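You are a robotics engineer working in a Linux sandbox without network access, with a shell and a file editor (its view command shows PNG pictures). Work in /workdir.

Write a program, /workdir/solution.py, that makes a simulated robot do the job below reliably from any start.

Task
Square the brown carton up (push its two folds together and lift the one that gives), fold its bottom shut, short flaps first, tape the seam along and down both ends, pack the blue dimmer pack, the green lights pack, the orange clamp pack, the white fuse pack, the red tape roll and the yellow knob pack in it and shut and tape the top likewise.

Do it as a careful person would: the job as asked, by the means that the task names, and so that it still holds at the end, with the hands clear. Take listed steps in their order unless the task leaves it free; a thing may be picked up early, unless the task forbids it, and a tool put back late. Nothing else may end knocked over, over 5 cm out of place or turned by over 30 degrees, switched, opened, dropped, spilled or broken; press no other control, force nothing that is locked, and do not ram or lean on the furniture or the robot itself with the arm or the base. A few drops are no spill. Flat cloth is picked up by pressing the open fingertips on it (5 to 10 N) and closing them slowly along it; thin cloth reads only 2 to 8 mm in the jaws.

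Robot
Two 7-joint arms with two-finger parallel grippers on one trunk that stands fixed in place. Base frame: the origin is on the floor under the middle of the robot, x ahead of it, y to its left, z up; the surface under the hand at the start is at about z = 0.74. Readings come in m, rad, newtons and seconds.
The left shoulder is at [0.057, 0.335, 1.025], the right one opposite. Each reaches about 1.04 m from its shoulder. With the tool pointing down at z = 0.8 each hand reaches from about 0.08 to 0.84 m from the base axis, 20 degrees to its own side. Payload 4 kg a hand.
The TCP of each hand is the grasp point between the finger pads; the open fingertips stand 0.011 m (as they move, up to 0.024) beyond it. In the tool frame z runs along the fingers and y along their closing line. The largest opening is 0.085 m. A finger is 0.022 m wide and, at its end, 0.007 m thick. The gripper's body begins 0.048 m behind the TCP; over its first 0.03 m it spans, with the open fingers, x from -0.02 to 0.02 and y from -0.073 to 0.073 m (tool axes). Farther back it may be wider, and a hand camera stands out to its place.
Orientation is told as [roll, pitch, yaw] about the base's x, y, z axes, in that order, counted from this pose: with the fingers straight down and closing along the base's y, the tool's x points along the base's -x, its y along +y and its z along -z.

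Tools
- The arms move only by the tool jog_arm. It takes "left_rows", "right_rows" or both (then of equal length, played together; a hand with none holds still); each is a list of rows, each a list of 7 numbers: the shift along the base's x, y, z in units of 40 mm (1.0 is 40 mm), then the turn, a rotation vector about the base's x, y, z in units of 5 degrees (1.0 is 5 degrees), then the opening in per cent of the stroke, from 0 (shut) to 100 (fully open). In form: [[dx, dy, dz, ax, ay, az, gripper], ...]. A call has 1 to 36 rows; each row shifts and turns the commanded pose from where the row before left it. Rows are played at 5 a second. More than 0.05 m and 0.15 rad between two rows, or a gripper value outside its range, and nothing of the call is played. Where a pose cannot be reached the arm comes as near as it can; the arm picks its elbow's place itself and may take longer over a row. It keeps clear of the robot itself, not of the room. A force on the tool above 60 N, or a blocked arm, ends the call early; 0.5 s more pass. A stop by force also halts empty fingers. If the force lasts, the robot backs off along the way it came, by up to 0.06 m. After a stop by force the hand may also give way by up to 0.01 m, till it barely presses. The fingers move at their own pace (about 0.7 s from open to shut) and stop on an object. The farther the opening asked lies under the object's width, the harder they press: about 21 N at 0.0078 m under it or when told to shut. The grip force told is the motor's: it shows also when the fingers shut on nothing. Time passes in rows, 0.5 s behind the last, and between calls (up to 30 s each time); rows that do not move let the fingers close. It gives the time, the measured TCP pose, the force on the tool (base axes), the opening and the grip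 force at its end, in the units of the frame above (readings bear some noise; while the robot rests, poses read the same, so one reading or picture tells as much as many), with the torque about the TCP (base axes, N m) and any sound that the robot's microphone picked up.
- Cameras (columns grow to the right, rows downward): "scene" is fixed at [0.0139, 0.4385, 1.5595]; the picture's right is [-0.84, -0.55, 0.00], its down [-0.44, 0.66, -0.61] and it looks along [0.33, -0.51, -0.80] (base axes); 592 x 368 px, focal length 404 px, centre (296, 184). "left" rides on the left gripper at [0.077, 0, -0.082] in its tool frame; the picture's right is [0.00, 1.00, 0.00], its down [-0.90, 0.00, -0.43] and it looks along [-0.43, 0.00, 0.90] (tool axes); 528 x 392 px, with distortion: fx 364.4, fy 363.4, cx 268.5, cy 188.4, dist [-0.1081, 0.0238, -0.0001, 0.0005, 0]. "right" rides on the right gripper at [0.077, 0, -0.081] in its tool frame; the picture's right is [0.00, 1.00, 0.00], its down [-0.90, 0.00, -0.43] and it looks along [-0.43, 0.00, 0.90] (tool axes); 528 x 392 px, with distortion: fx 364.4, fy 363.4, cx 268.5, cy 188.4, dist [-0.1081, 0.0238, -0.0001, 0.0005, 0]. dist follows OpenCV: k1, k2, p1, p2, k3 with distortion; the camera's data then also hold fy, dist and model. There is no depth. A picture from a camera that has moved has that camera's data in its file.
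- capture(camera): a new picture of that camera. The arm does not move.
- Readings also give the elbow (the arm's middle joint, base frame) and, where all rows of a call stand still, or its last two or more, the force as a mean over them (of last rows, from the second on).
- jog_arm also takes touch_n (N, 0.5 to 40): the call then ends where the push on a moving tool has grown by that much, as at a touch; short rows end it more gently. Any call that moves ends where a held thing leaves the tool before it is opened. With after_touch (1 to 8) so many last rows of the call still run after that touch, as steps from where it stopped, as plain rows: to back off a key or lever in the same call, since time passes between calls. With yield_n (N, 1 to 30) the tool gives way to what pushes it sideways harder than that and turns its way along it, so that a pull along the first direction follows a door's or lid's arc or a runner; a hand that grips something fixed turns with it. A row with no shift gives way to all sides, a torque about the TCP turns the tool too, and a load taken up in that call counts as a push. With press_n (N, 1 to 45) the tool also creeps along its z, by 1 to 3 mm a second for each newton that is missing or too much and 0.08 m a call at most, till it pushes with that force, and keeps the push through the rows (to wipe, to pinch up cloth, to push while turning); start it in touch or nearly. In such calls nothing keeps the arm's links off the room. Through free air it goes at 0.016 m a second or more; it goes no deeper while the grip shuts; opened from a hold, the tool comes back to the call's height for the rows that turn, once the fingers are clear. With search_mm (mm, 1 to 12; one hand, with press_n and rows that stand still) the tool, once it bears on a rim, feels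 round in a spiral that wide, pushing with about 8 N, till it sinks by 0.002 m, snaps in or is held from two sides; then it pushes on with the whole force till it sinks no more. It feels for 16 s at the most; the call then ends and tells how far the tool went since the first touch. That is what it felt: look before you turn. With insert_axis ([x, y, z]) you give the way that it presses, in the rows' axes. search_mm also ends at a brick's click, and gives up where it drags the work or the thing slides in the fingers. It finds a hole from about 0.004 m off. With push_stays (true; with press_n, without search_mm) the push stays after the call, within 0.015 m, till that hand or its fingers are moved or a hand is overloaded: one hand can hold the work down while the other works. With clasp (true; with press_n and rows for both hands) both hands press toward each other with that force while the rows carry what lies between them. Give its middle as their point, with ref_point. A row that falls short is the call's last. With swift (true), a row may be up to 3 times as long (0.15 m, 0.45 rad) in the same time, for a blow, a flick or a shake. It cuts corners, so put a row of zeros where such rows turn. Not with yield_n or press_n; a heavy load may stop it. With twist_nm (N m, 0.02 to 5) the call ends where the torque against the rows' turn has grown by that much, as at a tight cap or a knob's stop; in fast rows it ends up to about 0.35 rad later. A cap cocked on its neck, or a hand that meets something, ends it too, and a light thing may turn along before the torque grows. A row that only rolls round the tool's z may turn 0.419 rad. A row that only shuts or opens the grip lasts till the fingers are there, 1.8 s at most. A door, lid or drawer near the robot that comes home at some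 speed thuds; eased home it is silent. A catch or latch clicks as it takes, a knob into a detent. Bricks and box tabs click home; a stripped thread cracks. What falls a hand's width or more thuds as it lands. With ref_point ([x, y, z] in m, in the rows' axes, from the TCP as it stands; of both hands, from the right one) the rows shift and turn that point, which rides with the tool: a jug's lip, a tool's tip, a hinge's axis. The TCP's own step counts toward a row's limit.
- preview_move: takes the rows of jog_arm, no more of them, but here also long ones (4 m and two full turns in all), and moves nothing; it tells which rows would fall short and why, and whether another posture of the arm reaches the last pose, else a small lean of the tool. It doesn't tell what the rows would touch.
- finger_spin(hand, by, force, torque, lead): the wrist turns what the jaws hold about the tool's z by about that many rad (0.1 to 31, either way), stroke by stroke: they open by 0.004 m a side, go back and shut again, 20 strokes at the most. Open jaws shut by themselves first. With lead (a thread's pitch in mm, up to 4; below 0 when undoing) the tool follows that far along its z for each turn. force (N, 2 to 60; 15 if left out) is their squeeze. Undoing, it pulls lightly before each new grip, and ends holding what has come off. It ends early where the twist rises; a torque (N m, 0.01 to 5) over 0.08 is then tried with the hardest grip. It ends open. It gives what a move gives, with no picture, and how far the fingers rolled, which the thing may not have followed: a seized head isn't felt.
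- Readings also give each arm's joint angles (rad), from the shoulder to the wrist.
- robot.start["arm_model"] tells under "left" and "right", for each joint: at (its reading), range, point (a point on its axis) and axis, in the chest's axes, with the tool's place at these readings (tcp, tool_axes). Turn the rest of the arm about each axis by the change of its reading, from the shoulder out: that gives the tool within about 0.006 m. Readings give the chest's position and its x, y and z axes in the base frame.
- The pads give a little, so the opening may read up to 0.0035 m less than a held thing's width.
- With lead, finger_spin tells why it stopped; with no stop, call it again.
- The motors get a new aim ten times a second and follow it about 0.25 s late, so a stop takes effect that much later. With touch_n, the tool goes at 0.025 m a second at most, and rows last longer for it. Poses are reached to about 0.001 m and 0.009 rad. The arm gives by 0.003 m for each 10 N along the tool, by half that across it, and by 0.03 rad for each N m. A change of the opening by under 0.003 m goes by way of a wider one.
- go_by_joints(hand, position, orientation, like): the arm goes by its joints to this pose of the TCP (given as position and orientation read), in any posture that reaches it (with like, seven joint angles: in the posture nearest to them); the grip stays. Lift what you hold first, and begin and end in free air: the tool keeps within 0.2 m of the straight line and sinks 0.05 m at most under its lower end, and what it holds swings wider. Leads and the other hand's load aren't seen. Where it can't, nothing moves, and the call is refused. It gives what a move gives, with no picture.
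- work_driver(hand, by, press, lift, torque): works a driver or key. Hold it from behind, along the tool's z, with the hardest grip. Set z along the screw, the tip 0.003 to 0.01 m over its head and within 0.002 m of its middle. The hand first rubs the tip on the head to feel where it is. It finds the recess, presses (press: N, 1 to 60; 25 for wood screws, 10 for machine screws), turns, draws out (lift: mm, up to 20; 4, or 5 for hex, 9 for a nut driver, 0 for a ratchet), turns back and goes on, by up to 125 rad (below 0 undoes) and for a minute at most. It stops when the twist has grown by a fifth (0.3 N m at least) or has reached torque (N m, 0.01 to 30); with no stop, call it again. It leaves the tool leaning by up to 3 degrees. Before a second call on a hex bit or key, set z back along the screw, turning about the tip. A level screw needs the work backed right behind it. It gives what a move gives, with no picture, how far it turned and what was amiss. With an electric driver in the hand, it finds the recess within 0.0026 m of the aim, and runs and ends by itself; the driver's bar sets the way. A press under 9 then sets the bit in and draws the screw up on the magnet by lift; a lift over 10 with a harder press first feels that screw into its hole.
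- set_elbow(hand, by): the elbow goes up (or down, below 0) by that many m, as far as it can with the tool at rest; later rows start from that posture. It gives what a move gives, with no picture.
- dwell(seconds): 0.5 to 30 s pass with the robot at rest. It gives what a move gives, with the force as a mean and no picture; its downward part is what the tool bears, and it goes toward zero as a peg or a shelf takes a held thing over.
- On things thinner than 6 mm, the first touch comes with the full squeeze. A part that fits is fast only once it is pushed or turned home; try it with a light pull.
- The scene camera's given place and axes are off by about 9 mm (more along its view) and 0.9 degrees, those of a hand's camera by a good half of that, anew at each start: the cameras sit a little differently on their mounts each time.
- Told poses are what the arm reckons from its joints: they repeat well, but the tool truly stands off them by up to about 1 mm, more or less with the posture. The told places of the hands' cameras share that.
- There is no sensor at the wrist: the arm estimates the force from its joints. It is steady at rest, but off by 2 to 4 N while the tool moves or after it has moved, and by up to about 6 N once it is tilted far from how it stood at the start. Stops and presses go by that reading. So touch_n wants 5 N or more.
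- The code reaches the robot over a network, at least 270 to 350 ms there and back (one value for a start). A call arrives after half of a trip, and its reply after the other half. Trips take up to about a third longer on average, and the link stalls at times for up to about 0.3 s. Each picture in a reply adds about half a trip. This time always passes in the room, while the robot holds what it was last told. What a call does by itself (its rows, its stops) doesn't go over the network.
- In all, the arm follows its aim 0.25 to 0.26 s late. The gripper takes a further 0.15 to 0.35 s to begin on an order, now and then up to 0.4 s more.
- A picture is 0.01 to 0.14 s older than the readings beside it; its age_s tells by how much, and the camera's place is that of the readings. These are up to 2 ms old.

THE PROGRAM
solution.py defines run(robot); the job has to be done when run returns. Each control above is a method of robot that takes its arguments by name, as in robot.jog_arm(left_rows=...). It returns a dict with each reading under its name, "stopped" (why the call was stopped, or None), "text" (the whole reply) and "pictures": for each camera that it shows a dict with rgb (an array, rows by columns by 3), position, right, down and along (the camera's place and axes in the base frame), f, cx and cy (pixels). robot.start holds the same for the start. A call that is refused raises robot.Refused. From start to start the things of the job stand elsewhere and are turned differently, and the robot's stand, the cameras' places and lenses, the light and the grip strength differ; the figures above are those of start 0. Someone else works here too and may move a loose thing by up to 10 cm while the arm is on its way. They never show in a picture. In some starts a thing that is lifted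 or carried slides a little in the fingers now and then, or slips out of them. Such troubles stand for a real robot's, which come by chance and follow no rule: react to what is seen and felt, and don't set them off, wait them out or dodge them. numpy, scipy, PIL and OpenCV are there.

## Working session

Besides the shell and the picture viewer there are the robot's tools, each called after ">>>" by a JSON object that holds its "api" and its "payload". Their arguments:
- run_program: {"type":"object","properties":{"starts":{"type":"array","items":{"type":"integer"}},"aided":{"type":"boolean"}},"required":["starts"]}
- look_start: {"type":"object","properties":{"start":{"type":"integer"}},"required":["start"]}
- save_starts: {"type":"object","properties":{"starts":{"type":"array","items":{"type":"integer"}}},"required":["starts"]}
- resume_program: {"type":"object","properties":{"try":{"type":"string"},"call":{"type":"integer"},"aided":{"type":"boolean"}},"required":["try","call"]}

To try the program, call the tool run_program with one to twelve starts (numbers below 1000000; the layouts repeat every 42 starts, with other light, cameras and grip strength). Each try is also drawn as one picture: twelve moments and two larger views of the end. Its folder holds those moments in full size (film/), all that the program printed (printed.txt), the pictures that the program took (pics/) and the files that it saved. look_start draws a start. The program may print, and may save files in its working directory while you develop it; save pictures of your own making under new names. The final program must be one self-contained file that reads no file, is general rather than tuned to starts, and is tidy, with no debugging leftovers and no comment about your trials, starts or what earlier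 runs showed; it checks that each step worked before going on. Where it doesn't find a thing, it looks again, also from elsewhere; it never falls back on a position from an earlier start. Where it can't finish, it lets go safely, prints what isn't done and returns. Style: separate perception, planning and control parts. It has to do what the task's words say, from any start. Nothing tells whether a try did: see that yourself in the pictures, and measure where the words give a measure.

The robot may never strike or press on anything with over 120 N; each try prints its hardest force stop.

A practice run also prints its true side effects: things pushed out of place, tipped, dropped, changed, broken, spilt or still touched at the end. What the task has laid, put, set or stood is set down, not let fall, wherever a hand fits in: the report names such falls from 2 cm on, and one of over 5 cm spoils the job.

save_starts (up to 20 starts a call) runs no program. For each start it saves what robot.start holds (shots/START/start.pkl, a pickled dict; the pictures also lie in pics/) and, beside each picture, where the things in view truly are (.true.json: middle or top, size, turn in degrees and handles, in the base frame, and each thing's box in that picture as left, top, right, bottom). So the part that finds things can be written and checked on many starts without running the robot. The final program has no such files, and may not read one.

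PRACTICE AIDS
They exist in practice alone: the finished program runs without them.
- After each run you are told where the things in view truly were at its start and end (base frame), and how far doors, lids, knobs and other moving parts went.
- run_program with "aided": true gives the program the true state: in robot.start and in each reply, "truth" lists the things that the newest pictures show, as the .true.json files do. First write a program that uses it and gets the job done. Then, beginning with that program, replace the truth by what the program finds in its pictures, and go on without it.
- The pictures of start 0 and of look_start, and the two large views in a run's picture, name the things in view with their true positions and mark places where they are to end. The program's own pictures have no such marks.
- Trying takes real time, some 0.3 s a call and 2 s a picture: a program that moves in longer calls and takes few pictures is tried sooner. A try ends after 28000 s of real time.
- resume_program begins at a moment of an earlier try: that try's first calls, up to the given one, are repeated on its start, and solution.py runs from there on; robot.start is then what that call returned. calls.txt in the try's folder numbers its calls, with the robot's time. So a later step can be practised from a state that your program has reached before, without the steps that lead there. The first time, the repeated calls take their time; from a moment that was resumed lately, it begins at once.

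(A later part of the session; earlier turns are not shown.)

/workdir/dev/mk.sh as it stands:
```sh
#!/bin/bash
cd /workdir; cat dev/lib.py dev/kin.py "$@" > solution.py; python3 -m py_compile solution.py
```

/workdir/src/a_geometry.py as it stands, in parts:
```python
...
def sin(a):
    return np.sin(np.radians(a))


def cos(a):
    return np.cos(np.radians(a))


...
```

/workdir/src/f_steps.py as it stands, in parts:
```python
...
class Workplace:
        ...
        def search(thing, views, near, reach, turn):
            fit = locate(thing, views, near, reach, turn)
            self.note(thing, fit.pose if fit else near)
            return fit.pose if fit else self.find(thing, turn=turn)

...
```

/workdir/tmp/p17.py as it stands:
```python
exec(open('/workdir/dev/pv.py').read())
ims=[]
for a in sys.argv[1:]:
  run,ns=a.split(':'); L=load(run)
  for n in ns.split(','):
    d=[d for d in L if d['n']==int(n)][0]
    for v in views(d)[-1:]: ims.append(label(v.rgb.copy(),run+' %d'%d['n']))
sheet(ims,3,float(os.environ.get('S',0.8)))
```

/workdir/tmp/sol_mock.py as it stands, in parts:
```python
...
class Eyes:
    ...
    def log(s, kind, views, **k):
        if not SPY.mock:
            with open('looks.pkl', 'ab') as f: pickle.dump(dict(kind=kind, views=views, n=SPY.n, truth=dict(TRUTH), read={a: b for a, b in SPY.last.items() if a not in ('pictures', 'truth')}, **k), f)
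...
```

```bash
cd /workdir; grep -h "in hand.*true \[" runs/05[123]*/out.txt | grep -v tilt | awk '{printf "%s|", substr($0, index($0,"true")+5)} END{print ""}'; for s in 52 53 55 56 57; do grep -A1 " lifted" runs/052_start$s/out.txt | grep -v "lifted\|--" | tr '\n' ' '; done; echo; cat dev/log.py; for s in 54 58 59 60 62 63 64; do python3 - <<E
import numpy as np
F=[]
for l in open('/workdir/runs/054_start$s/log.txt'):
    n,name,k,r=eval(l,dict(array=np.array,np=np))
    if abs(r['right_width']-0.022)<0.002: F.append(round(r['right_grasp_force']))
print($s,F[:5])
E
done; python3 dev/log.py 345 358 runs/054_start59 | cut -c1-200; python3 dev/log.py 103 112 runs/054_start64 | cut -c1-200
```

```text
[-0.  0.  1.] -5.4|[-1. -0.  1.] -5.2|[-0.  0.  3.] -3.5|[-3.  0.  2.] -2.3|[-1.  0.  0.] 0.3|[-1.  0. -1.] 0.7|[ 0. -0. -0.] 0.5|[-1.  0. -1.] 1.3|[ 0.  0. -0.] -0.2|[ 0.  0. -0.] -0.1|[-0.  0. -1.] -0.0|[-0.  0. -1.] 1.1|[ 0.  0. -0.] 0.2|[-0.  0. -0.] -0.2|[ 0.  0. -1.] 0.2|[-0. -0. -1.] 0.4|[ 0. -0.  0.] -0.1|[-0.  0. -1.] -0.7|[ 0. -0. -0.] -0.1|[ 0.  0. -1.] 0.2|[ 0.  0. -0.] -0.2|[-1.  0. -1.] -0.2|[ 0.  0. -1.] -0.4|[-1.  0. -2.] 0.8|[-0. -0. -0.] -0.4|[-1. -0. -1.] -1.0|[ 0.  0. -1.] -0.5|[-0.  0. -2.] 0.2|[ 1.  0. -0.] -0.9|[ 1.  0. -1.] -0.7|[ 0.  0. -0.] -1.1|[ 0.  0. -1.] 1.0|[0. 0. 1.] -1.3|[ 1.  0. -0.] -1.3|[1. 0. 0.] -1.1|[ 1.  0. -0.] 0.6|[-2.  0.  1.] -4.0|[-1.  0.  2.] -3.0|[-3.  0.  0.] -1.9|
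[138 424s] 21.4 [103 305s] 41.3 [283 799s] 41.4 [107 327s] 42.2 [270 787s] 42.5 [117 345s] 44.4 [312 860s] 44.3 [97 283s] 35.3 [264 727s] 35.1 
import sys,glob,numpy as np
from numpy import array,float64
d=sorted(glob.glob('runs/*'))[-1] if len(sys.argv)<4 else sys.argv[3]
a,b=int(sys.argv[1]),int(sys.argv[2])
for l in open(d+'/log.txt'):
    n,name,k,r=eval(l)
    if a<=n<=b:
        print(n,name,r['t'],r['stopped'])
        for h in ('left','right'): print('  ',h,r[h+'_position'],r[h+'_orientation'],'F',r[h+'_ft_force'],'w',r[h+'_width'],r[h+'_grasp_force'],'q',r[h+'_joint angles'])
        for x in r:
            if 'sound' in x or 'heard' in x: print('  ',x,r[x])
        for t in r.get('truth') or []:
            if 'gun' in t['name']: print('  ',t)
54 [21, 21, 35, 35, 36]
58 [11, 12, 29, 29, 30]
59 [14, 14, 26, 27, 27]
60 [9, 8, 24, 24, 24]
62 [15, 15, 30, 14, 15]
63 [6, 6, 21, 21, 21]
64 [12, 12, 32, 32, 11]
345 jog_arm 1069.9 None
   left [0.2285, -0.1705, 0.9129] [-0.004, -0.14, 0.464] F [0.1, 0.3, 1.2] w 0.07 0.1 q [0.946, 0.761, -0.709, 1.37, 0.627, 1.272, 0.934]
   right [0.4276, -0.2035, 1.0531] [-0.129, -0.939, 2.571] F [2.0, 0.9, 7.9] w 0.022 26.9 q [-0.592, 1.005, -1.25, 1.248, 0.026, 1.766, -1.227]
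346 set_elbow 1071.7 None
   left [0.2289, -0.1709, 0.9125] [0.0, -0.138, 0.464] F [0.6, 1.0, 0.3] w 0.07 0.0 q [0.946, 0.764, -0.709, 1.365, 0.625, 1.276, 0.937]
   right [0.4275, -0.2026, 1.053] [-0.131, -0.942, 2.573] F [0.8, 1.0, 8.1] w 0.022 26.1 q [-0.497, 0.852, -0.894, 1.253, -0.187, 1.789, -0.995]
347 jog_arm 1079.0 None
   left [0.229, -0.1709, 0.9127] [-0.002, -0.138, 0.464] F [-0.4, 0.9, 1.6] w 0.07 0.0 q [0.946, 0.764, -0.709, 1.365, 0.625, 1.274, 0.937]
   right [0.2581, -0.4164, 0.9952] [-1.174, -0.499, -2.969] F [1.9, 1.1, 5.1] w 0.022 27.0 q [-1.473, 1.026, -1.077, 1.737, -0.038, 1.719, 0.079]
   heard rip, rip, rip, rip
348 jog_arm 1081.8 None
   left [0.4043, -0.191, 0.9131] [0.003, -0.522, -0.674] F [-1.0, 1.4, 1.7] w 0.04 0.2 q [0.604, 0.74, -0.805, 1.627, 1.19, 0.798, 1.854]
   right [0.2581, -0.4164, 0.9952] [-1.174, -0.499, -2.969] F [1.4, 0.7, 5.3] w 0.022 26.5 q [-1.473, 1.026, -1.077, 1.737, -0.038, 1.719, 0.079]
349 jog_arm 1084.5 None
   left [0.4039, -0.1917, 0.869] [0.003, -0.537, -0.673] F [-1.8, 5.7, 21.2] w 0.0396 6.4 q [0.654, 0.787, -0.714, 1.688, 1.326, 0.707, 1.696]
   right [0.2579, -0.4162, 0.9953] [-1.173, -0.499, -2.971] F [1.0, 0.7, 4.9] w 0.022 26.7 q [-1.473, 1.025, -1.077, 1.737, -0.038, 1.719, 0.079]
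350 jog_arm 1087.9 None
   left [0.4037, -0.1924, 0.8685] [0.004, -0.538, -0.67] F [-1.1, 5.6, 20.8] w 0.0412 4.0 q [0.658, 0.789, -0.712, 1.684, 1.326, 0.71, 1.693]
   right [0.2344, -0.4452, 0.9747] [-1.159, -0.515, -2.977] F [1.0, -0.5, -2.9] w 0.022 26.2 q [-1.529, 1.061, -1.051, 1.719, 0.042, 1.759, 0.11]
   heard rip
351 jog_arm 1089.4 None
   left [0.4037, -0.1924, 0.8685] [0.005, -0.538, -0.67] F [-1.2, 5.2, 20.8] w 0.0412 2.8 q [0.658, 0.789, -0.712, 1.684, 1.326, 0.71, 1.693]
   right [0.2433, -0.4342, 0.9748] [-1.143, -0.529, -2.983] F [-2.7, -5.0, -4.0] w 0.0224 26.6 q [-1.496, 1.047, -1.047, 1.731, 0.026, 1.73, 0.087]
   heard rip
352 jog_arm 1091.5 None
   left [0.4037, -0.1925, 0.8685] [0.005, -0.538, -0.67] F [-1.2, 5.7, 21.1] w 0.0412 3.3 q [0.66, 0.789, -0.712, 1.684, 1.326, 0.71, 1.691]
   right [0.2432, -0.4342, 0.9426] [-1.144, -0.527, -2.983] F [-2.0, -3.3, -2.7] w 0.0224 26.6 q [-1.484, 1.107, -1.016, 1.744, 0.077, 1.677, 0.103]
   heard rip
353 jog_arm 1094.5 None
   left [0.4037, -0.1925, 0.8685] [0.005, -0.538, -0.672] F [-1.7, 5.2, 20.6] w 0.0412 3.5 q [0.66, 0.789, -0.712, 1.684, 1.326, 0.71, 1.691]
   right [0.2744, -0.3945, 0.9778] [-0.848, -0.747, 3.126] F [-2.4, -5.3, -1.7] w 0.0228 27.2 q [-1.295, 0.902, -0.998, 1.751, -0.005, 1.653, -0.18]
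   heard snap, rip, snap, rip, snap, rip, snap
354 jog_arm 1097.3 stopped in row 10 (left hand): the held thing left the tool; the commanded pose is now the measured one
   left [0.4045, -0.1923, 0.8886] [0.002, -0.534, -0.67] F [1.4, 2.0, 3.4] w 0.0396 0.1 q [0.637, 0.763, -0.745, 1.663, 1.262, 0.738, 1.765]
   right [0.2832, -0.3835, 1.0299] [-0.565, -0.869, 2.92] F [0.4, 0.6, -4.2] w 0.0224 27.2 q [-1.187, 0.75, -0.984, 1.674, -0.061, 1.78, -0.387]
355 jog_arm 1098.4 None
   left [0.4031, -0.1898, 0.9105] [0.003, -0.52, -0.67] F [2.2, 1.7, 0.0] w 0.0396 0.1 q [0.613, 0.737, -0.787, 1.635, 1.185, 0.785, 1.847]
   right [0.2835, -0.3837, 1.0297] [-0.566, -0.869, 2.918] F [0.6, 0.1, -4.6] w 0.0224 26.9 q [-1.187, 0.75, -0.984, 1.674, -0.061, 1.78, -0.386]
357 jog_arm 1103.6 None
   left [0.3998, 0.3623, 1.1168] [-0.003, 0.009, 1.574] F [0.6, 0.4, 0.1] w 0.0848 0.0 q [-0.501, 0.084, -0.435, 1.553, 0.026, 1.51, 1.635]
   right [0.2839, -0.3838, 1.0292] [-0.553, -0.864, 2.908] F [1.3, 0.6, -3.3] w 0.0224 26.2 q [-1.185, 0.745, -0.983, 1.674, -0.058, 1.777, -0.389]
358 jog_arm 1106.6 stopped in row 9 (right hand): the held thing left the tool; the commanded pose is now the measured one
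   left [0.3999, 0.3612, 1.1165] [-0.002, 0.007, 1.571] F [0.5, 1.0, 0.8] w 0.0848 0.1 q [-0.499, 0.084, -0.436, 1.553, 0.03, 1.51, 1.634]
   right [0.3726, -0.6652, 0.94] [-0.005, 0.234, -3.103] F [-1.0, -1.4, 1.2] w 0.0 22.0 q [-1.698, 0.7, -1.216, 1.756, 0.611, 0.984, 0.363]
103 jog_arm 306.3 None
   left [0.3394, -0.1626, 1.1805] [0.073, 0.428, 2.353] F [-1.1, 0.1, -0.7] w 0.0851 0.0 q [0.407, 0.661, -1.522, 1.133, 0.974, 1.545, -0.817]
   right [0.3597, -0.6757, 0.8891] [-0.007, 0.243, 2.892] F [-1.7, -0.2, 1.4] w 0.0551 0.1 q [-0.981, 0.428, -0.014, 1.913, -0.267, 0.641, 0.923]
105 jog_arm 308.8 None
   left [0.3392, -0.1627, 1.1806] [0.073, 0.428, 2.353] F [-1.3, -1.0, 0.2] w 0.0851 0.0 q [0.407, 0.661, -1.522, 1.133, 0.974, 1.545, -0.817]
   right [0.3599, -0.6759, 0.7994] [0.002, 0.239, 2.897] F [-1.3, -0.2, 0.0] w 0.0551 0.0 q [-1.016, 0.609, -0.073, 2.0, -0.319, 0.368, 1.004]
106 jog_arm 310.8 None
   left [0.3389, -0.1625, 1.1806] [0.072, 0.428, 2.353] F [-1.6, -0.5, 0.3] w 0.0851 0.0 q [0.407, 0.66, -1.522, 1.133, 0.974, 1.545, -0.817]
   right [0.3598, -0.6764, 0.7692] [0.002, 0.239, 2.897] F [-0.6, 0.3, 2.5] w 0.0551 0.1 q [-1.038, 0.681, -0.105, 2.014, -0.328, 0.281, 1.026]
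107 jog_arm 312.4 None
   left [0.3389, -0.1625, 1.1806] [0.072, 0.428, 2.353] F [-1.5, -0.1, 0.8] w 0.0851 0.0 q [0.407, 0.66, -1.522, 1.133, 0.974, 1.545, -0.817]
   right [0.3597, -0.6762, 0.7691] [0.002, 0.239, 2.897] F [-1.0, 0.3, 2.9] w 0.022 11.7 q [-1.038, 0.681, -0.105, 2.014, -0.328, 0.281, 1.026]
108 jog_arm 314.7 None
   left [0.3389, -0.1626, 1.1805] [0.072, 0.428, 2.353] F [-1.8, -0.5, 0.1] w 0.0851 0.1 q [0.407, 0.66, -1.522, 1.133, 0.974, 1.545, -0.817]
   right [0.3841, -0.6818, 0.8402] [0.002, 0.239, 2.899] F [-0.5, 0.3, -2.8] w 0.022 12.3 q [-0.939, 0.55, -0.019, 1.906, -0.283, 0.517, 0.913]
109 jog_arm 316.1 None
   left [0.339, -0.1626, 1.1805] [0.072, 0.428, 2.353] F [-1.4, 0.8, -0.6] w 0.0851 0.0 q [0.407, 0.66, -1.522, 1.133, 0.974, 1.545, -0.817]
   right [0.3836, -0.6818, 0.8406] [0.002, 0.241, 2.897] F [-0.8, -0.2, -2.8] w 0.022 31.7 q [-0.942, 0.548, -0.023, 1.908, -0.284, 0.515, 0.916]
110 jog_arm 318.3 None
   left [0.339, -0.1626, 1.1805] [0.072, 0.428, 2.353] F [-1.6, -0.5, -0.1] w 0.0851 0.0 q [0.407, 0.66, -1.522, 1.133, 0.974, 1.545, -0.817]
   right [0.3834, -0.6823, 0.9711] [0.002, 0.241, 2.897] F [0.2, 0.3, -3.0] w 0.022 32.0 q [-0.906, 0.342, 0.03, 1.724, -0.206, 0.899, 0.803]
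111 jog_arm 325.2 stopped in row 21 (right hand): the held thing left the tool; the commanded pose is now the measured one
   left [0.346, -0.2663, 0.9972] [-0.003, -0.382, 0.052] F [-1.4, -1.7, 0.9] w 0.0703 0.1 q [0.958, 1.087, -1.312, 0.784, 1.436, 1.801, 1.445]
   right [0.3839, -0.6823, 1.1324] [0.001, 0.245, 2.895] F [-1.1, -1.0, -0.6] w 0.0 26.0 q [-0.887, 0.246, 0.054, 1.325, -0.169, 1.382, 0.709]
   heard thud
112 jog_arm 327.2 None
   left [0.3311, -0.2669, 1.1148] [-0.003, -0.379, 0.053] F [-0.4, -0.3, -0.9] w 0.0703 0.0 q [1.201, 0.995, -1.187, 0.271, 1.461, 1.976, 1.784]
   right [0.3839, -0.6822, 1.1323] [0.003, 0.245, 2.895] F [-1.6, 0.1, 0.6] w 0.0 26.4 q [-0.887, 0.246, 0.054, 1.325, -0.169, 1.382, 0.709]
```

```bash
cd /workdir; cat runs/05[24]*/out.txt | grep -E "\] find " | python3 -c "
import sys,re,collections,numpy as np
D=collections.defaultdict(list)
for l in sys.stdin:
    m=re.search(r'find (\S+).*\] (-?\d+) off.* err \[(.*)\]',l)
    if not m or m[1][0].islower(): continue
    e=np.array(m[3].split(),float); a=np.radians(float(m[2])); D[m[1]].append((e[0]*np.cos(a)+e[1]*np.sin(a),-e[0]*np.sin(a)+e[1]*np.cos(a),e[3]))
np.set_printoptions(precision=1,suppress=True)
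for k,v in D.items(): v=np.array(v); print(k,len(v),'mean',v.mean(0),'sd',v.std(0),'max',np.abs(v).max(0))"; S=0.7 python3 tmp/p17.py 054_start63:134,136 054_start65:20 054_start59:367,369,371
```

```text
FLAT 41 mean [-0.4 -0.2 -0.1] sd [1.6 1.2 0.3] max [4.7 2.7 1. ]
GUN 49 mean [ 0.2 -0.2 -0. ] sd [0.7 1.5 0.3] max [1.8 5.5 0.8]
GOODS_BOARD 19 mean [-0.7  0.2 -0. ] sd [0.9 1.  0.3] max [2.8 2.  0.7]
LYING 37 mean [-19.2   1.7   0.2] sd [48.5 15.6  0.3] max [217.   54.6   1. ]
TUBE 45 mean [ 0.  -0.8 -0.2] sd [1.3 1.7 0.5] max [2.7 5.4 2.1]
BOTTOM_BEGUN 12 mean [-0.4 -2.3 -0.3] sd [1.  1.6 0.2] max [1.7 4.6 0.6]
BOTTOM_FOLDED 19 mean [-0.6 -0.2  0.1] sd [1.4 1.2 0.3] max [3.3 3.3 0.5]
BOTTOM_TAPED 16 mean [-0.8  0.3  0.1] sd [2.7 0.8 0.3] max [8.2 1.9 0.5]
LEAFLET 13 mean [ 3.3 -0.8  0.2] sd [2.3 1.8 0.6] max [10.3  4.7  1.5]
OPEN 48 mean [-1.1  1.   0.2] sd [1.  3.8 0.5] max [ 3.2 12.1  1.3]
TOP_BEGUN 11 mean [-0.5 -0.4  0.4] sd [0.9 6.6 0.6] max [2.2 9.5 1.8]
TOP_FOLDED 18 mean [-0.2 -0.3 -0. ] sd [1.3 1.6 0.3] max [3.  5.4 0.9]
TOP_TAPED 11 mean [-0.1 -0.  -0. ] sd [0.8 0.9 0.2] max [1.8 2.1 0.4]
```

View /workdir/tmp/m.png

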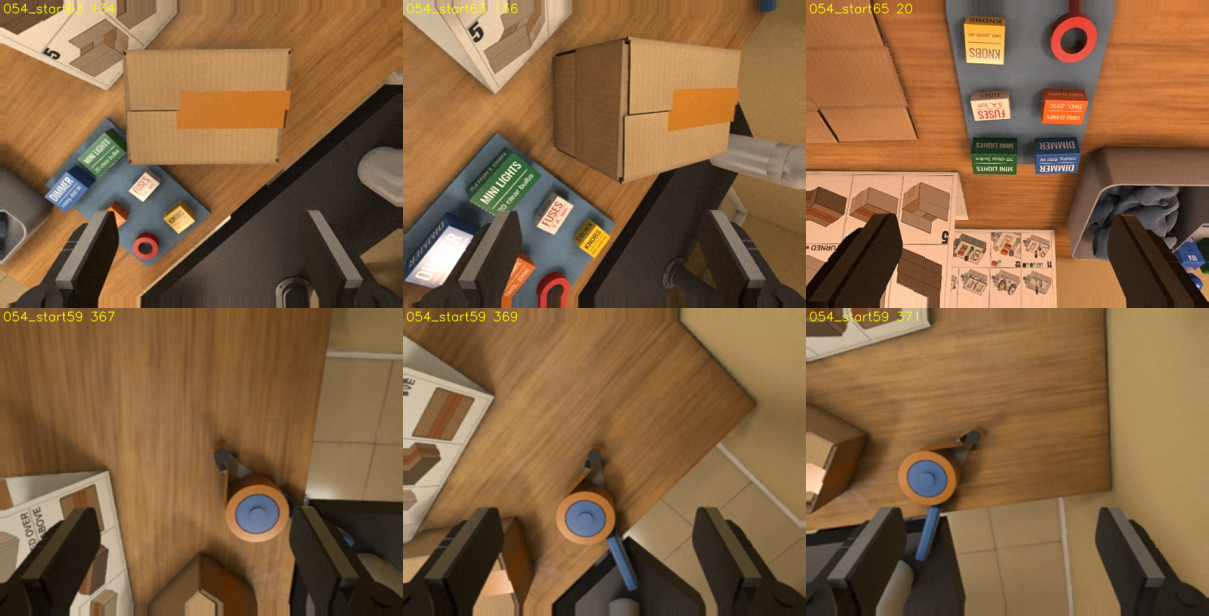

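```bash
cd /workdir; grep -n -B7 -A5 "Trying again to tape the bottom" runs/054_start6[24]/out.txt | cut -d- -f3- | cut -c1-170; grep -B7 -A12 "Trying again to turn" runs/054_start59/out.txt | cut -c1-170; grep -B4 -A14 "Trying again to pack the y" runs/054_start62/out.txt | cut -c1-250; python3 - <<'E'
import numpy as np
for s,ns in ((64,(111,)),(59,(358,163)),(62,(104,))):
  for l in open(f'/workdir/runs/054_start{s}/log.txt'):
    n,name,k,r=eval(l,dict(array=np.array,np=np))
    if n in ns: print(s,n,{a:(len(b),np.round(np.array(b)[:,2]*40).astype(int).tolist()) for a,b in k.items() if 'rows' in a},r['stopped'],r.get('heard'))
E
```

```text
[82 249s] start L F[ 2.  2. -2.] e[ 3.  2. -1.] w0.0 R F[-4. -4.  1.] e[-1. -1. -0.] w0.0
[87 267s] find BOTTOM_BEGUN l [ 0.4   -0.228] 47 off 9 e0.47 c0.90 s1.00 [ 1 84 -8 86 -5] err [ 0.3 -2.6  0.  -0.4] 
[87 267s] STEP 4 fold the long bottom flaps call 87 cpu 86 real 490
[94 296s] find BOTTOM_FOLDED l [ 0.401 -0.229] 47 off 3 e0.53 c0.94 s1.00 [ 0 90 44 91 48] err [ 0.4 -2.2  0.   0.3] 
[94 296s] STEP 5 tape the bottom call 94 cpu 91 real 527
[96 302s] find GUN r [ 0.651 -0.677] 0 off 3 e0.54 c0.91 s1.00 err [-0.4 -1.1  0.   0.1] 
[101 313s] gripped L F[-1. -1. -1.] e[ 0. -0.  0.] w85.1 R F[-1.  1.  2.] e[ 0. -0.  0.] w22.1
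runs/054_start62/out.txt:49:Trying again to tape the bottom: the right hand has lost its hold.
[104 319s] TROUBLE ['tape', 'take_gun', 'play', '<lambda>', 'check_hold']
[104 319s]  L F[-2. -1. -1.] e[0. 0. 0.] w85.1 R F[2. 1. 0.] e[0. 0. 0.] w0.0
[107 323s] find GUN r [ 0.657 -0.698] 14 off 60 e0.52 c0.65 s0.95 err [-0.1 -0.5  0.   0.1] 
[109 326s] find GUN r [ 0.658 -0.698] 14 off 1 e0.51 c0.68 s0.99 err [-0.  -0.1  0.   0.3] 
[114 336s] gripped L F[ 1. -0. -0.] e[ 0. -0.  0.] w85.1 R F[2. 1. 2.] e[-0.  0. -0.] w22.1

[93 269s] STEP 4 fold the long bottom flaps call 93 cpu 85 real 458
[100 296s] find BOTTOM_FOLDED l [ 0.386 -0.234] 43 off 3 e0.55 c0.95 s1.00 [ 1 90 44 87 45] err [0.1 2.1 0.  0.5] 
[100 296s] STEP 5 tape the bottom call 100 cpu 90 real 498
[102 302s] find GUN r [ 0.534 -0.754] -14 off 1 e0.55 c0.54 s1.00 err [-0.4 -0.1  0.  -0.2] 
[107 312s] gripped L F[-2. -0.  1.] e[-0.  0. -0.] w85.1 R F[-1.  0.  3.] e[ 0. -0.  0.] w22.0
[110 318s] lifted L F[-2. -0. -0.] e[-0. -0. -0.] w85.1 R F[ 0.  0. -3.] e[-0. -0.  0.] w22.0
  [111] TEXT ['heard: thud', 'stopped in row 21 (right hand): the held thing left the tool; the commanded pose is now the measured one']
runs/054_start64/out.txt:58:Trying again to tape the bottom: the right hand has lost its hold.
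[111 325s] TROUBLE ['tape', 'reach_for', 'approach', 'approach', 'swing', 'play', '<lambda>', 'check_hold']
[111 325s]  L F[-1. -2.  1.] e[0. 0. 0.] w70.3 R F[-1. -1. -1.] e[0. 0. 0.] w0.0
[114 330s] find GUN r [ 0.536 -0.755] 0 off 41 e0.51 c0.59 s1.00 err [-0.8 -1.1  0.  -0.6] 
[116 336s] find GUN r [ 0.536 -0.753] 1 off 3 e0.51 c0.62 s1.00 err [-0.3  0.8  0.  -0.1] 
[121 345s] gripped L F[-2. -0.  0.] e[-0.  0.  0.] w69.9 R F[-2. -0.  3.] e[-0. -0. -0.] w22.0
[153 471s] landed L F[ 1. 16.  3.] e[0. 5. 0.] w61.2 R F[  2. -15.   5.] e[ 0. -7.  0.] w61.6
  [154] TEXT ['stopped in row 3 (left hand): the held thing left the tool; the commanded pose is now the measured one']
[157 477s] find OPEN l [ 0.357 -0.218] -5 off 3 e0.31 c0.93 s1.00 [-1  1  1  0  1] err [-1.2  0.3  1.5  0.1] 
[157 477s] NOT FOUND BOTTOM_TAPED l [ 0.383 -0.208] 73 off 69 e0.07 c0.65 s1.00 [ 2 90 90 90 90] err [25.4 10.1  0.  78.5] 
[157 477s]   spot station 18.7s [ 0.38  -0.244] 50 0.4 [0.1 0.2 0.  0.3 0.  0.  0. ]
[157 477s]   plan turn_over swing_to 13.6s cost 100.0 []
[161 516s] pinched L F[ 1.  2. -1.] e[-0.  0.  1.] w3.6 R F[ 2. -0.  1.] e[ 0. -0. -0.] w60.0
Trying again to turn the carton over: the left hand has lost its hold.
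[163 522s] TROUBLE ['turn_over', 'swing_to', 'play', '<lambda>', 'check_hold']
[163 522s]  L F[ 0.  0. -1.] e[ 0. -0.  0.] w40.0 R F[ 1. -1.  2.] e[-1.  1. -1.] w61.2
  [164] TEXT ['right hand out of reach, approached as far as the arm can: row 5 (row 5: joint 6, 7 at its end (1 is at the shoulder); short by 0.02 m and 0.0 rad)']
[164 524s]   spot station 8.0s [ 0.38  -0.244] 50 0.4 [0.1 0.2 0.  0.3 0.  0.  0. ]
[164 524s]   plan turn_over swing_to 27.1s cost 100.0 []
[166 552s] moved OPEN inf e0.02 c1.08 s0.54 true [-16.7  30.8   1.5 -35.7]
[168 556s] find OPEN l [ 0.371 -0.25 ] 30 off 98 e0.31 c0.96 s0.94 [-2  1  1  1  8] err [-2.3 -0.7  1.5 -0.3] 
[170 562s] find OPEN l [ 0.373 -0.251] 31 off 4 e0.30 c0.90 s1.00 [0 1 0 0 9] err [-0.3 -1.9  1.5  0.4] 
[174 574s] pinched L F[1. 2. 1.] e[0. 0. 0.] w84.8 R F[-1. -0.  0.] e[-1. -0. -1.] w3.6
[179 580s] find OPEN l [ 0.395 -0.241] 50 off 7 e0.31 c0.81 s0.93 [0 0 3 1 3] err [-3.7 -0.3  0.   0.3] 
[183 596s] spread L F[ 5. -2.  1.] e[ 1. -1.  0.] w0.0 R F[-4.  2.  4.] e[-1.  1.  3.] w0.0
[187 608s] find OPEN l [ 0.398 -0.243] 50 off 4 e0.33 c0.91 s1.00 [-2  0  4  1 -2] err [-0.5 -2.3  0.   0. ] 
[239 713s] packed red tape roll [-1.  1.  0.] 78 0
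[239 713s] STEP 13 pack the yellow knob pack call 239 cpu 161 real 1153
[244 724s] gripped L F[ 1. -1. -0.] e[1. 0. 0.] w85.1 R F[ 1. -1.  1.] e[-1.  1. -0.] w45.1
  [247] TEXT ["stopped in row 16 (right hand): the force on the tool changed by as much as was asked; the commanded pose now lies on the row's line, as far along as "]
Trying again to pack the yellow knob pack: an arm was stopped: stopped in row 16 (right hand): the force on the tool changed by as much as was asked; the commanded pose now lies on the row's line, as far along as the tool got.
[247 737s] TROUBLE ['pack', 'play']
[247 737s]  L F[ 2.  1. -2.] e[0. 0. 0.] w85.1 R F[ 0. -0.  5.] e[0. 0. 0.] w45.1
[257 758s] gripped L F[ 0. -1. -0.] e[0. 0. 0.] w85.1 R F[-1.  0.  1.] e[-0.  0. -0.] w45.1
[260 771s] put L F[ 1. -0. -1.] e[0. 0. 0.] w85.1 R F[-0. -1.  1.] e[-1. -0. -1.] w45.1
[263 774s] packed yellow knob pack [-1.  1. -0.] 0 0
[263 774s] STEP 14 fold the short top flaps call 263 cpu 164 real 1219
[269 791s] start L F[ 5.  2. -3.] e[ 3.  2. -1.] w0.0 R F[-4. -2.  2.] e[-2. -0. -0.] w0.0
[275 810s] find TOP_BEGUN l [ 0.446 -0.255] 38 off 14 e0.31 c0.77 s1.00 [ 0 57 83 59  0] err [ 5.4 -7.8  0.   0.3] 
[275 810s] STEP 15 fold the long top flaps call 275 cpu 169 real 1258
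[277 818s] moved TOP_BEGUN 9 e0.32 c0.84 s0.78 true [ 5.4 -7.8  0.   0.3]
[278 821s] kept L F[ 1. -0.  4.] e[0. 1. 1.] w85.6 R F[0. 0. 2.] e[-0.  0.  0.] w85.1
[282 837s] long L F[-1.  1.  4.] e[ 0. -1.  3.] w0.0 R F[ 1.  2. 11.] e[-0.  0.  4.] w0.0
[286 846s] find TOP_FOLDED l [ 0.442 -0.249] 38 off 8 e0.48 c0.74 s0.90 [ 0 82 47 82 49] err [-0.4 -0.8  0.   0.3] 
[286 846s] STEP 16 tape the top call 286 cpu 173 real 1301
64 111 {'left_rows': (21, [-11, -11, -11, -11, -11, -11, -11, -11, -11, -11, -11, -11, -11, -11, -11, -11, -11, 0, 0, 0, 0]), 'right_rows': (21, [0, 0, 0, 0, 0, 0, 0, 0, 0, 0, 0, 0, 0, 0, 0, 0, 0, 40, 40, 40, 40])} stopped in row 21 (right hand): the held thing left the tool; the commanded pose is now the measured one thud
59 163 {'left_rows': (1, [0])} None None
59 358 {'right_rows': (9, [-10, -10, -10, -10, -10, -10, -10, -10, -10])} stopped in row 9 (right hand): the held thing left the tool; the commanded pose is now the measured one None
62 104 {'right_rows': (7, [19, 19, 19, 19, 19, 19, 19])} stopped in row 7 (right hand): the held thing left the tool; the commanded pose is now the measured one None
```

View /workdir/runs/054_start59/film.png

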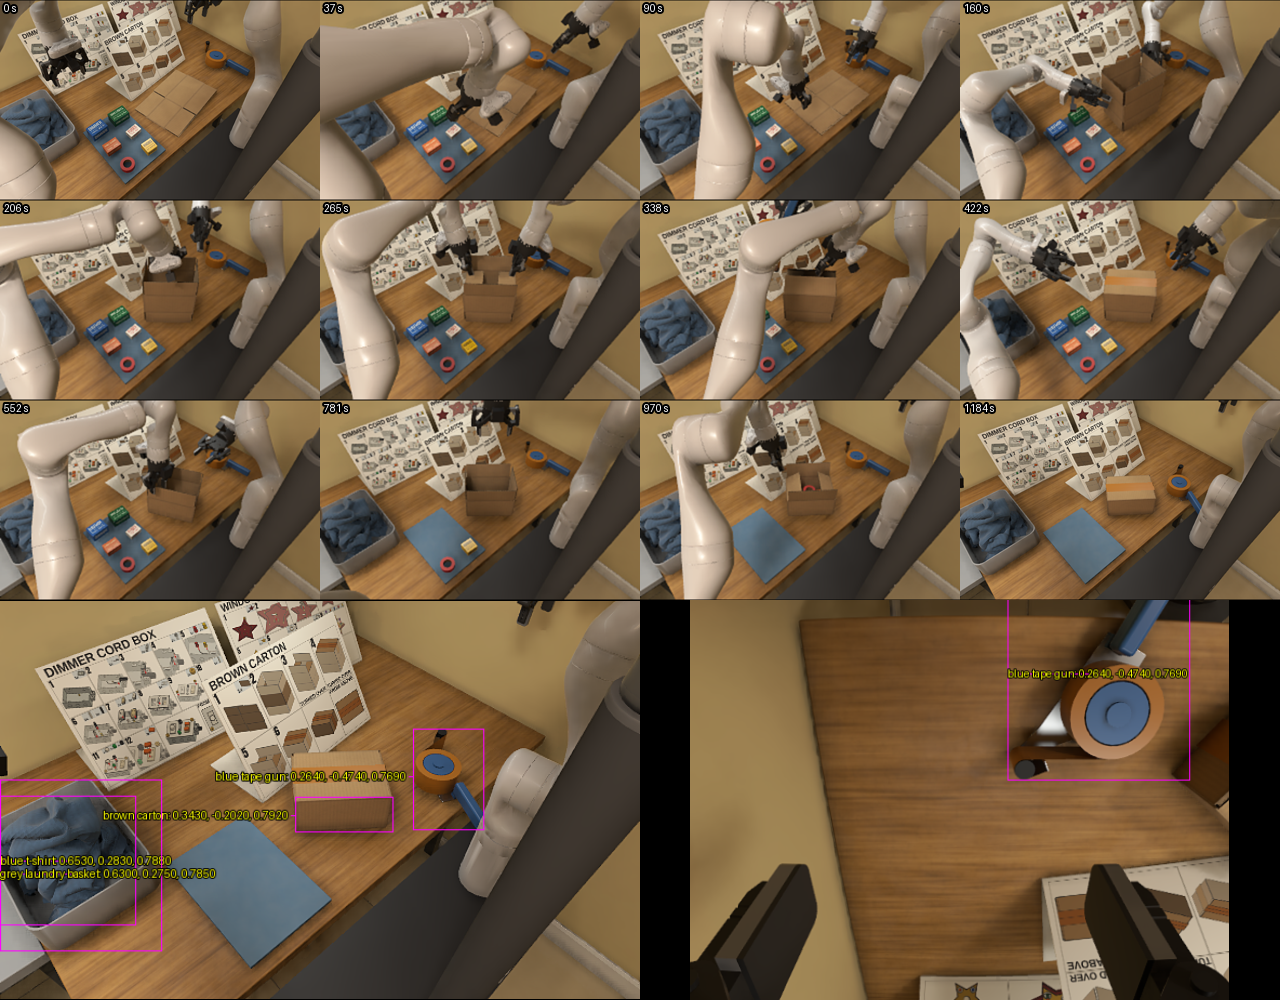

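```bash
cd /workdir; ls; wc -l src/*; cat mk.sh final.sh dry.sh dig.sh
```

```text
__pycache__
ck
dev
dig.sh
dry.sh
dryall.sh
final.sh
mk.sh
old
pics
runs
shots
show.sh
solution.py
src
start0
tmp
   227 src/a_geometry.py
   391 src/b_planning.py
   315 src/c_moves.py
   195 src/d_control.py
   149 src/e1_pictures.py
   244 src/e2_models.py
    74 src/e3_seeing.py
   594 src/f_steps.py
    96 src/z_debug.py
  2285 total
#!/bin/bash
# builds the development solution
cd /workdir; cat src/[a-d]_*.py src/e[0-9]_*.py src/f_steps.py dev/stub.py src/z_debug.py $1 > solution.py; python3 -m py_compile solution.py
#!/bin/bash
# builds the final solution
cd /workdir; cat src/[a-d]_*.py src/e[0-9]_*.py src/f_steps.py | grep -vE "^\s*(say|report)\(" > tmp/final.py
cp tmp/final.py ${1:-solution.py}; python3 -m py_compile tmp/final.py; grep -nE "\bsay\(|report\(|SPY|traceback" tmp/final.py; wc -l tmp/final.py
#!/bin/bash
cd /workdir/tmp/w; OMP_NUM_THREADS=1 OPENBLAS_NUM_THREADS=1 python3 -u ../../dev/mock.py "$@" | cut -c1-${W:-200} | grep -v "\] lag\|\] push\|\] 0$\|\] \[\]"
#!/bin/bash
# digest of runs: ./dig.sh 052 [pattern]
for d in /workdir/runs/$1*; do echo "== $(basename $d)"; grep -E "TROUBLE|Trying|cut short|FAILED|NOT |moved|TEXT|REFUSED|DONE|cost 100${2:+|$2}" $d/out.txt | cut -c1-${W:-190}; done
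```

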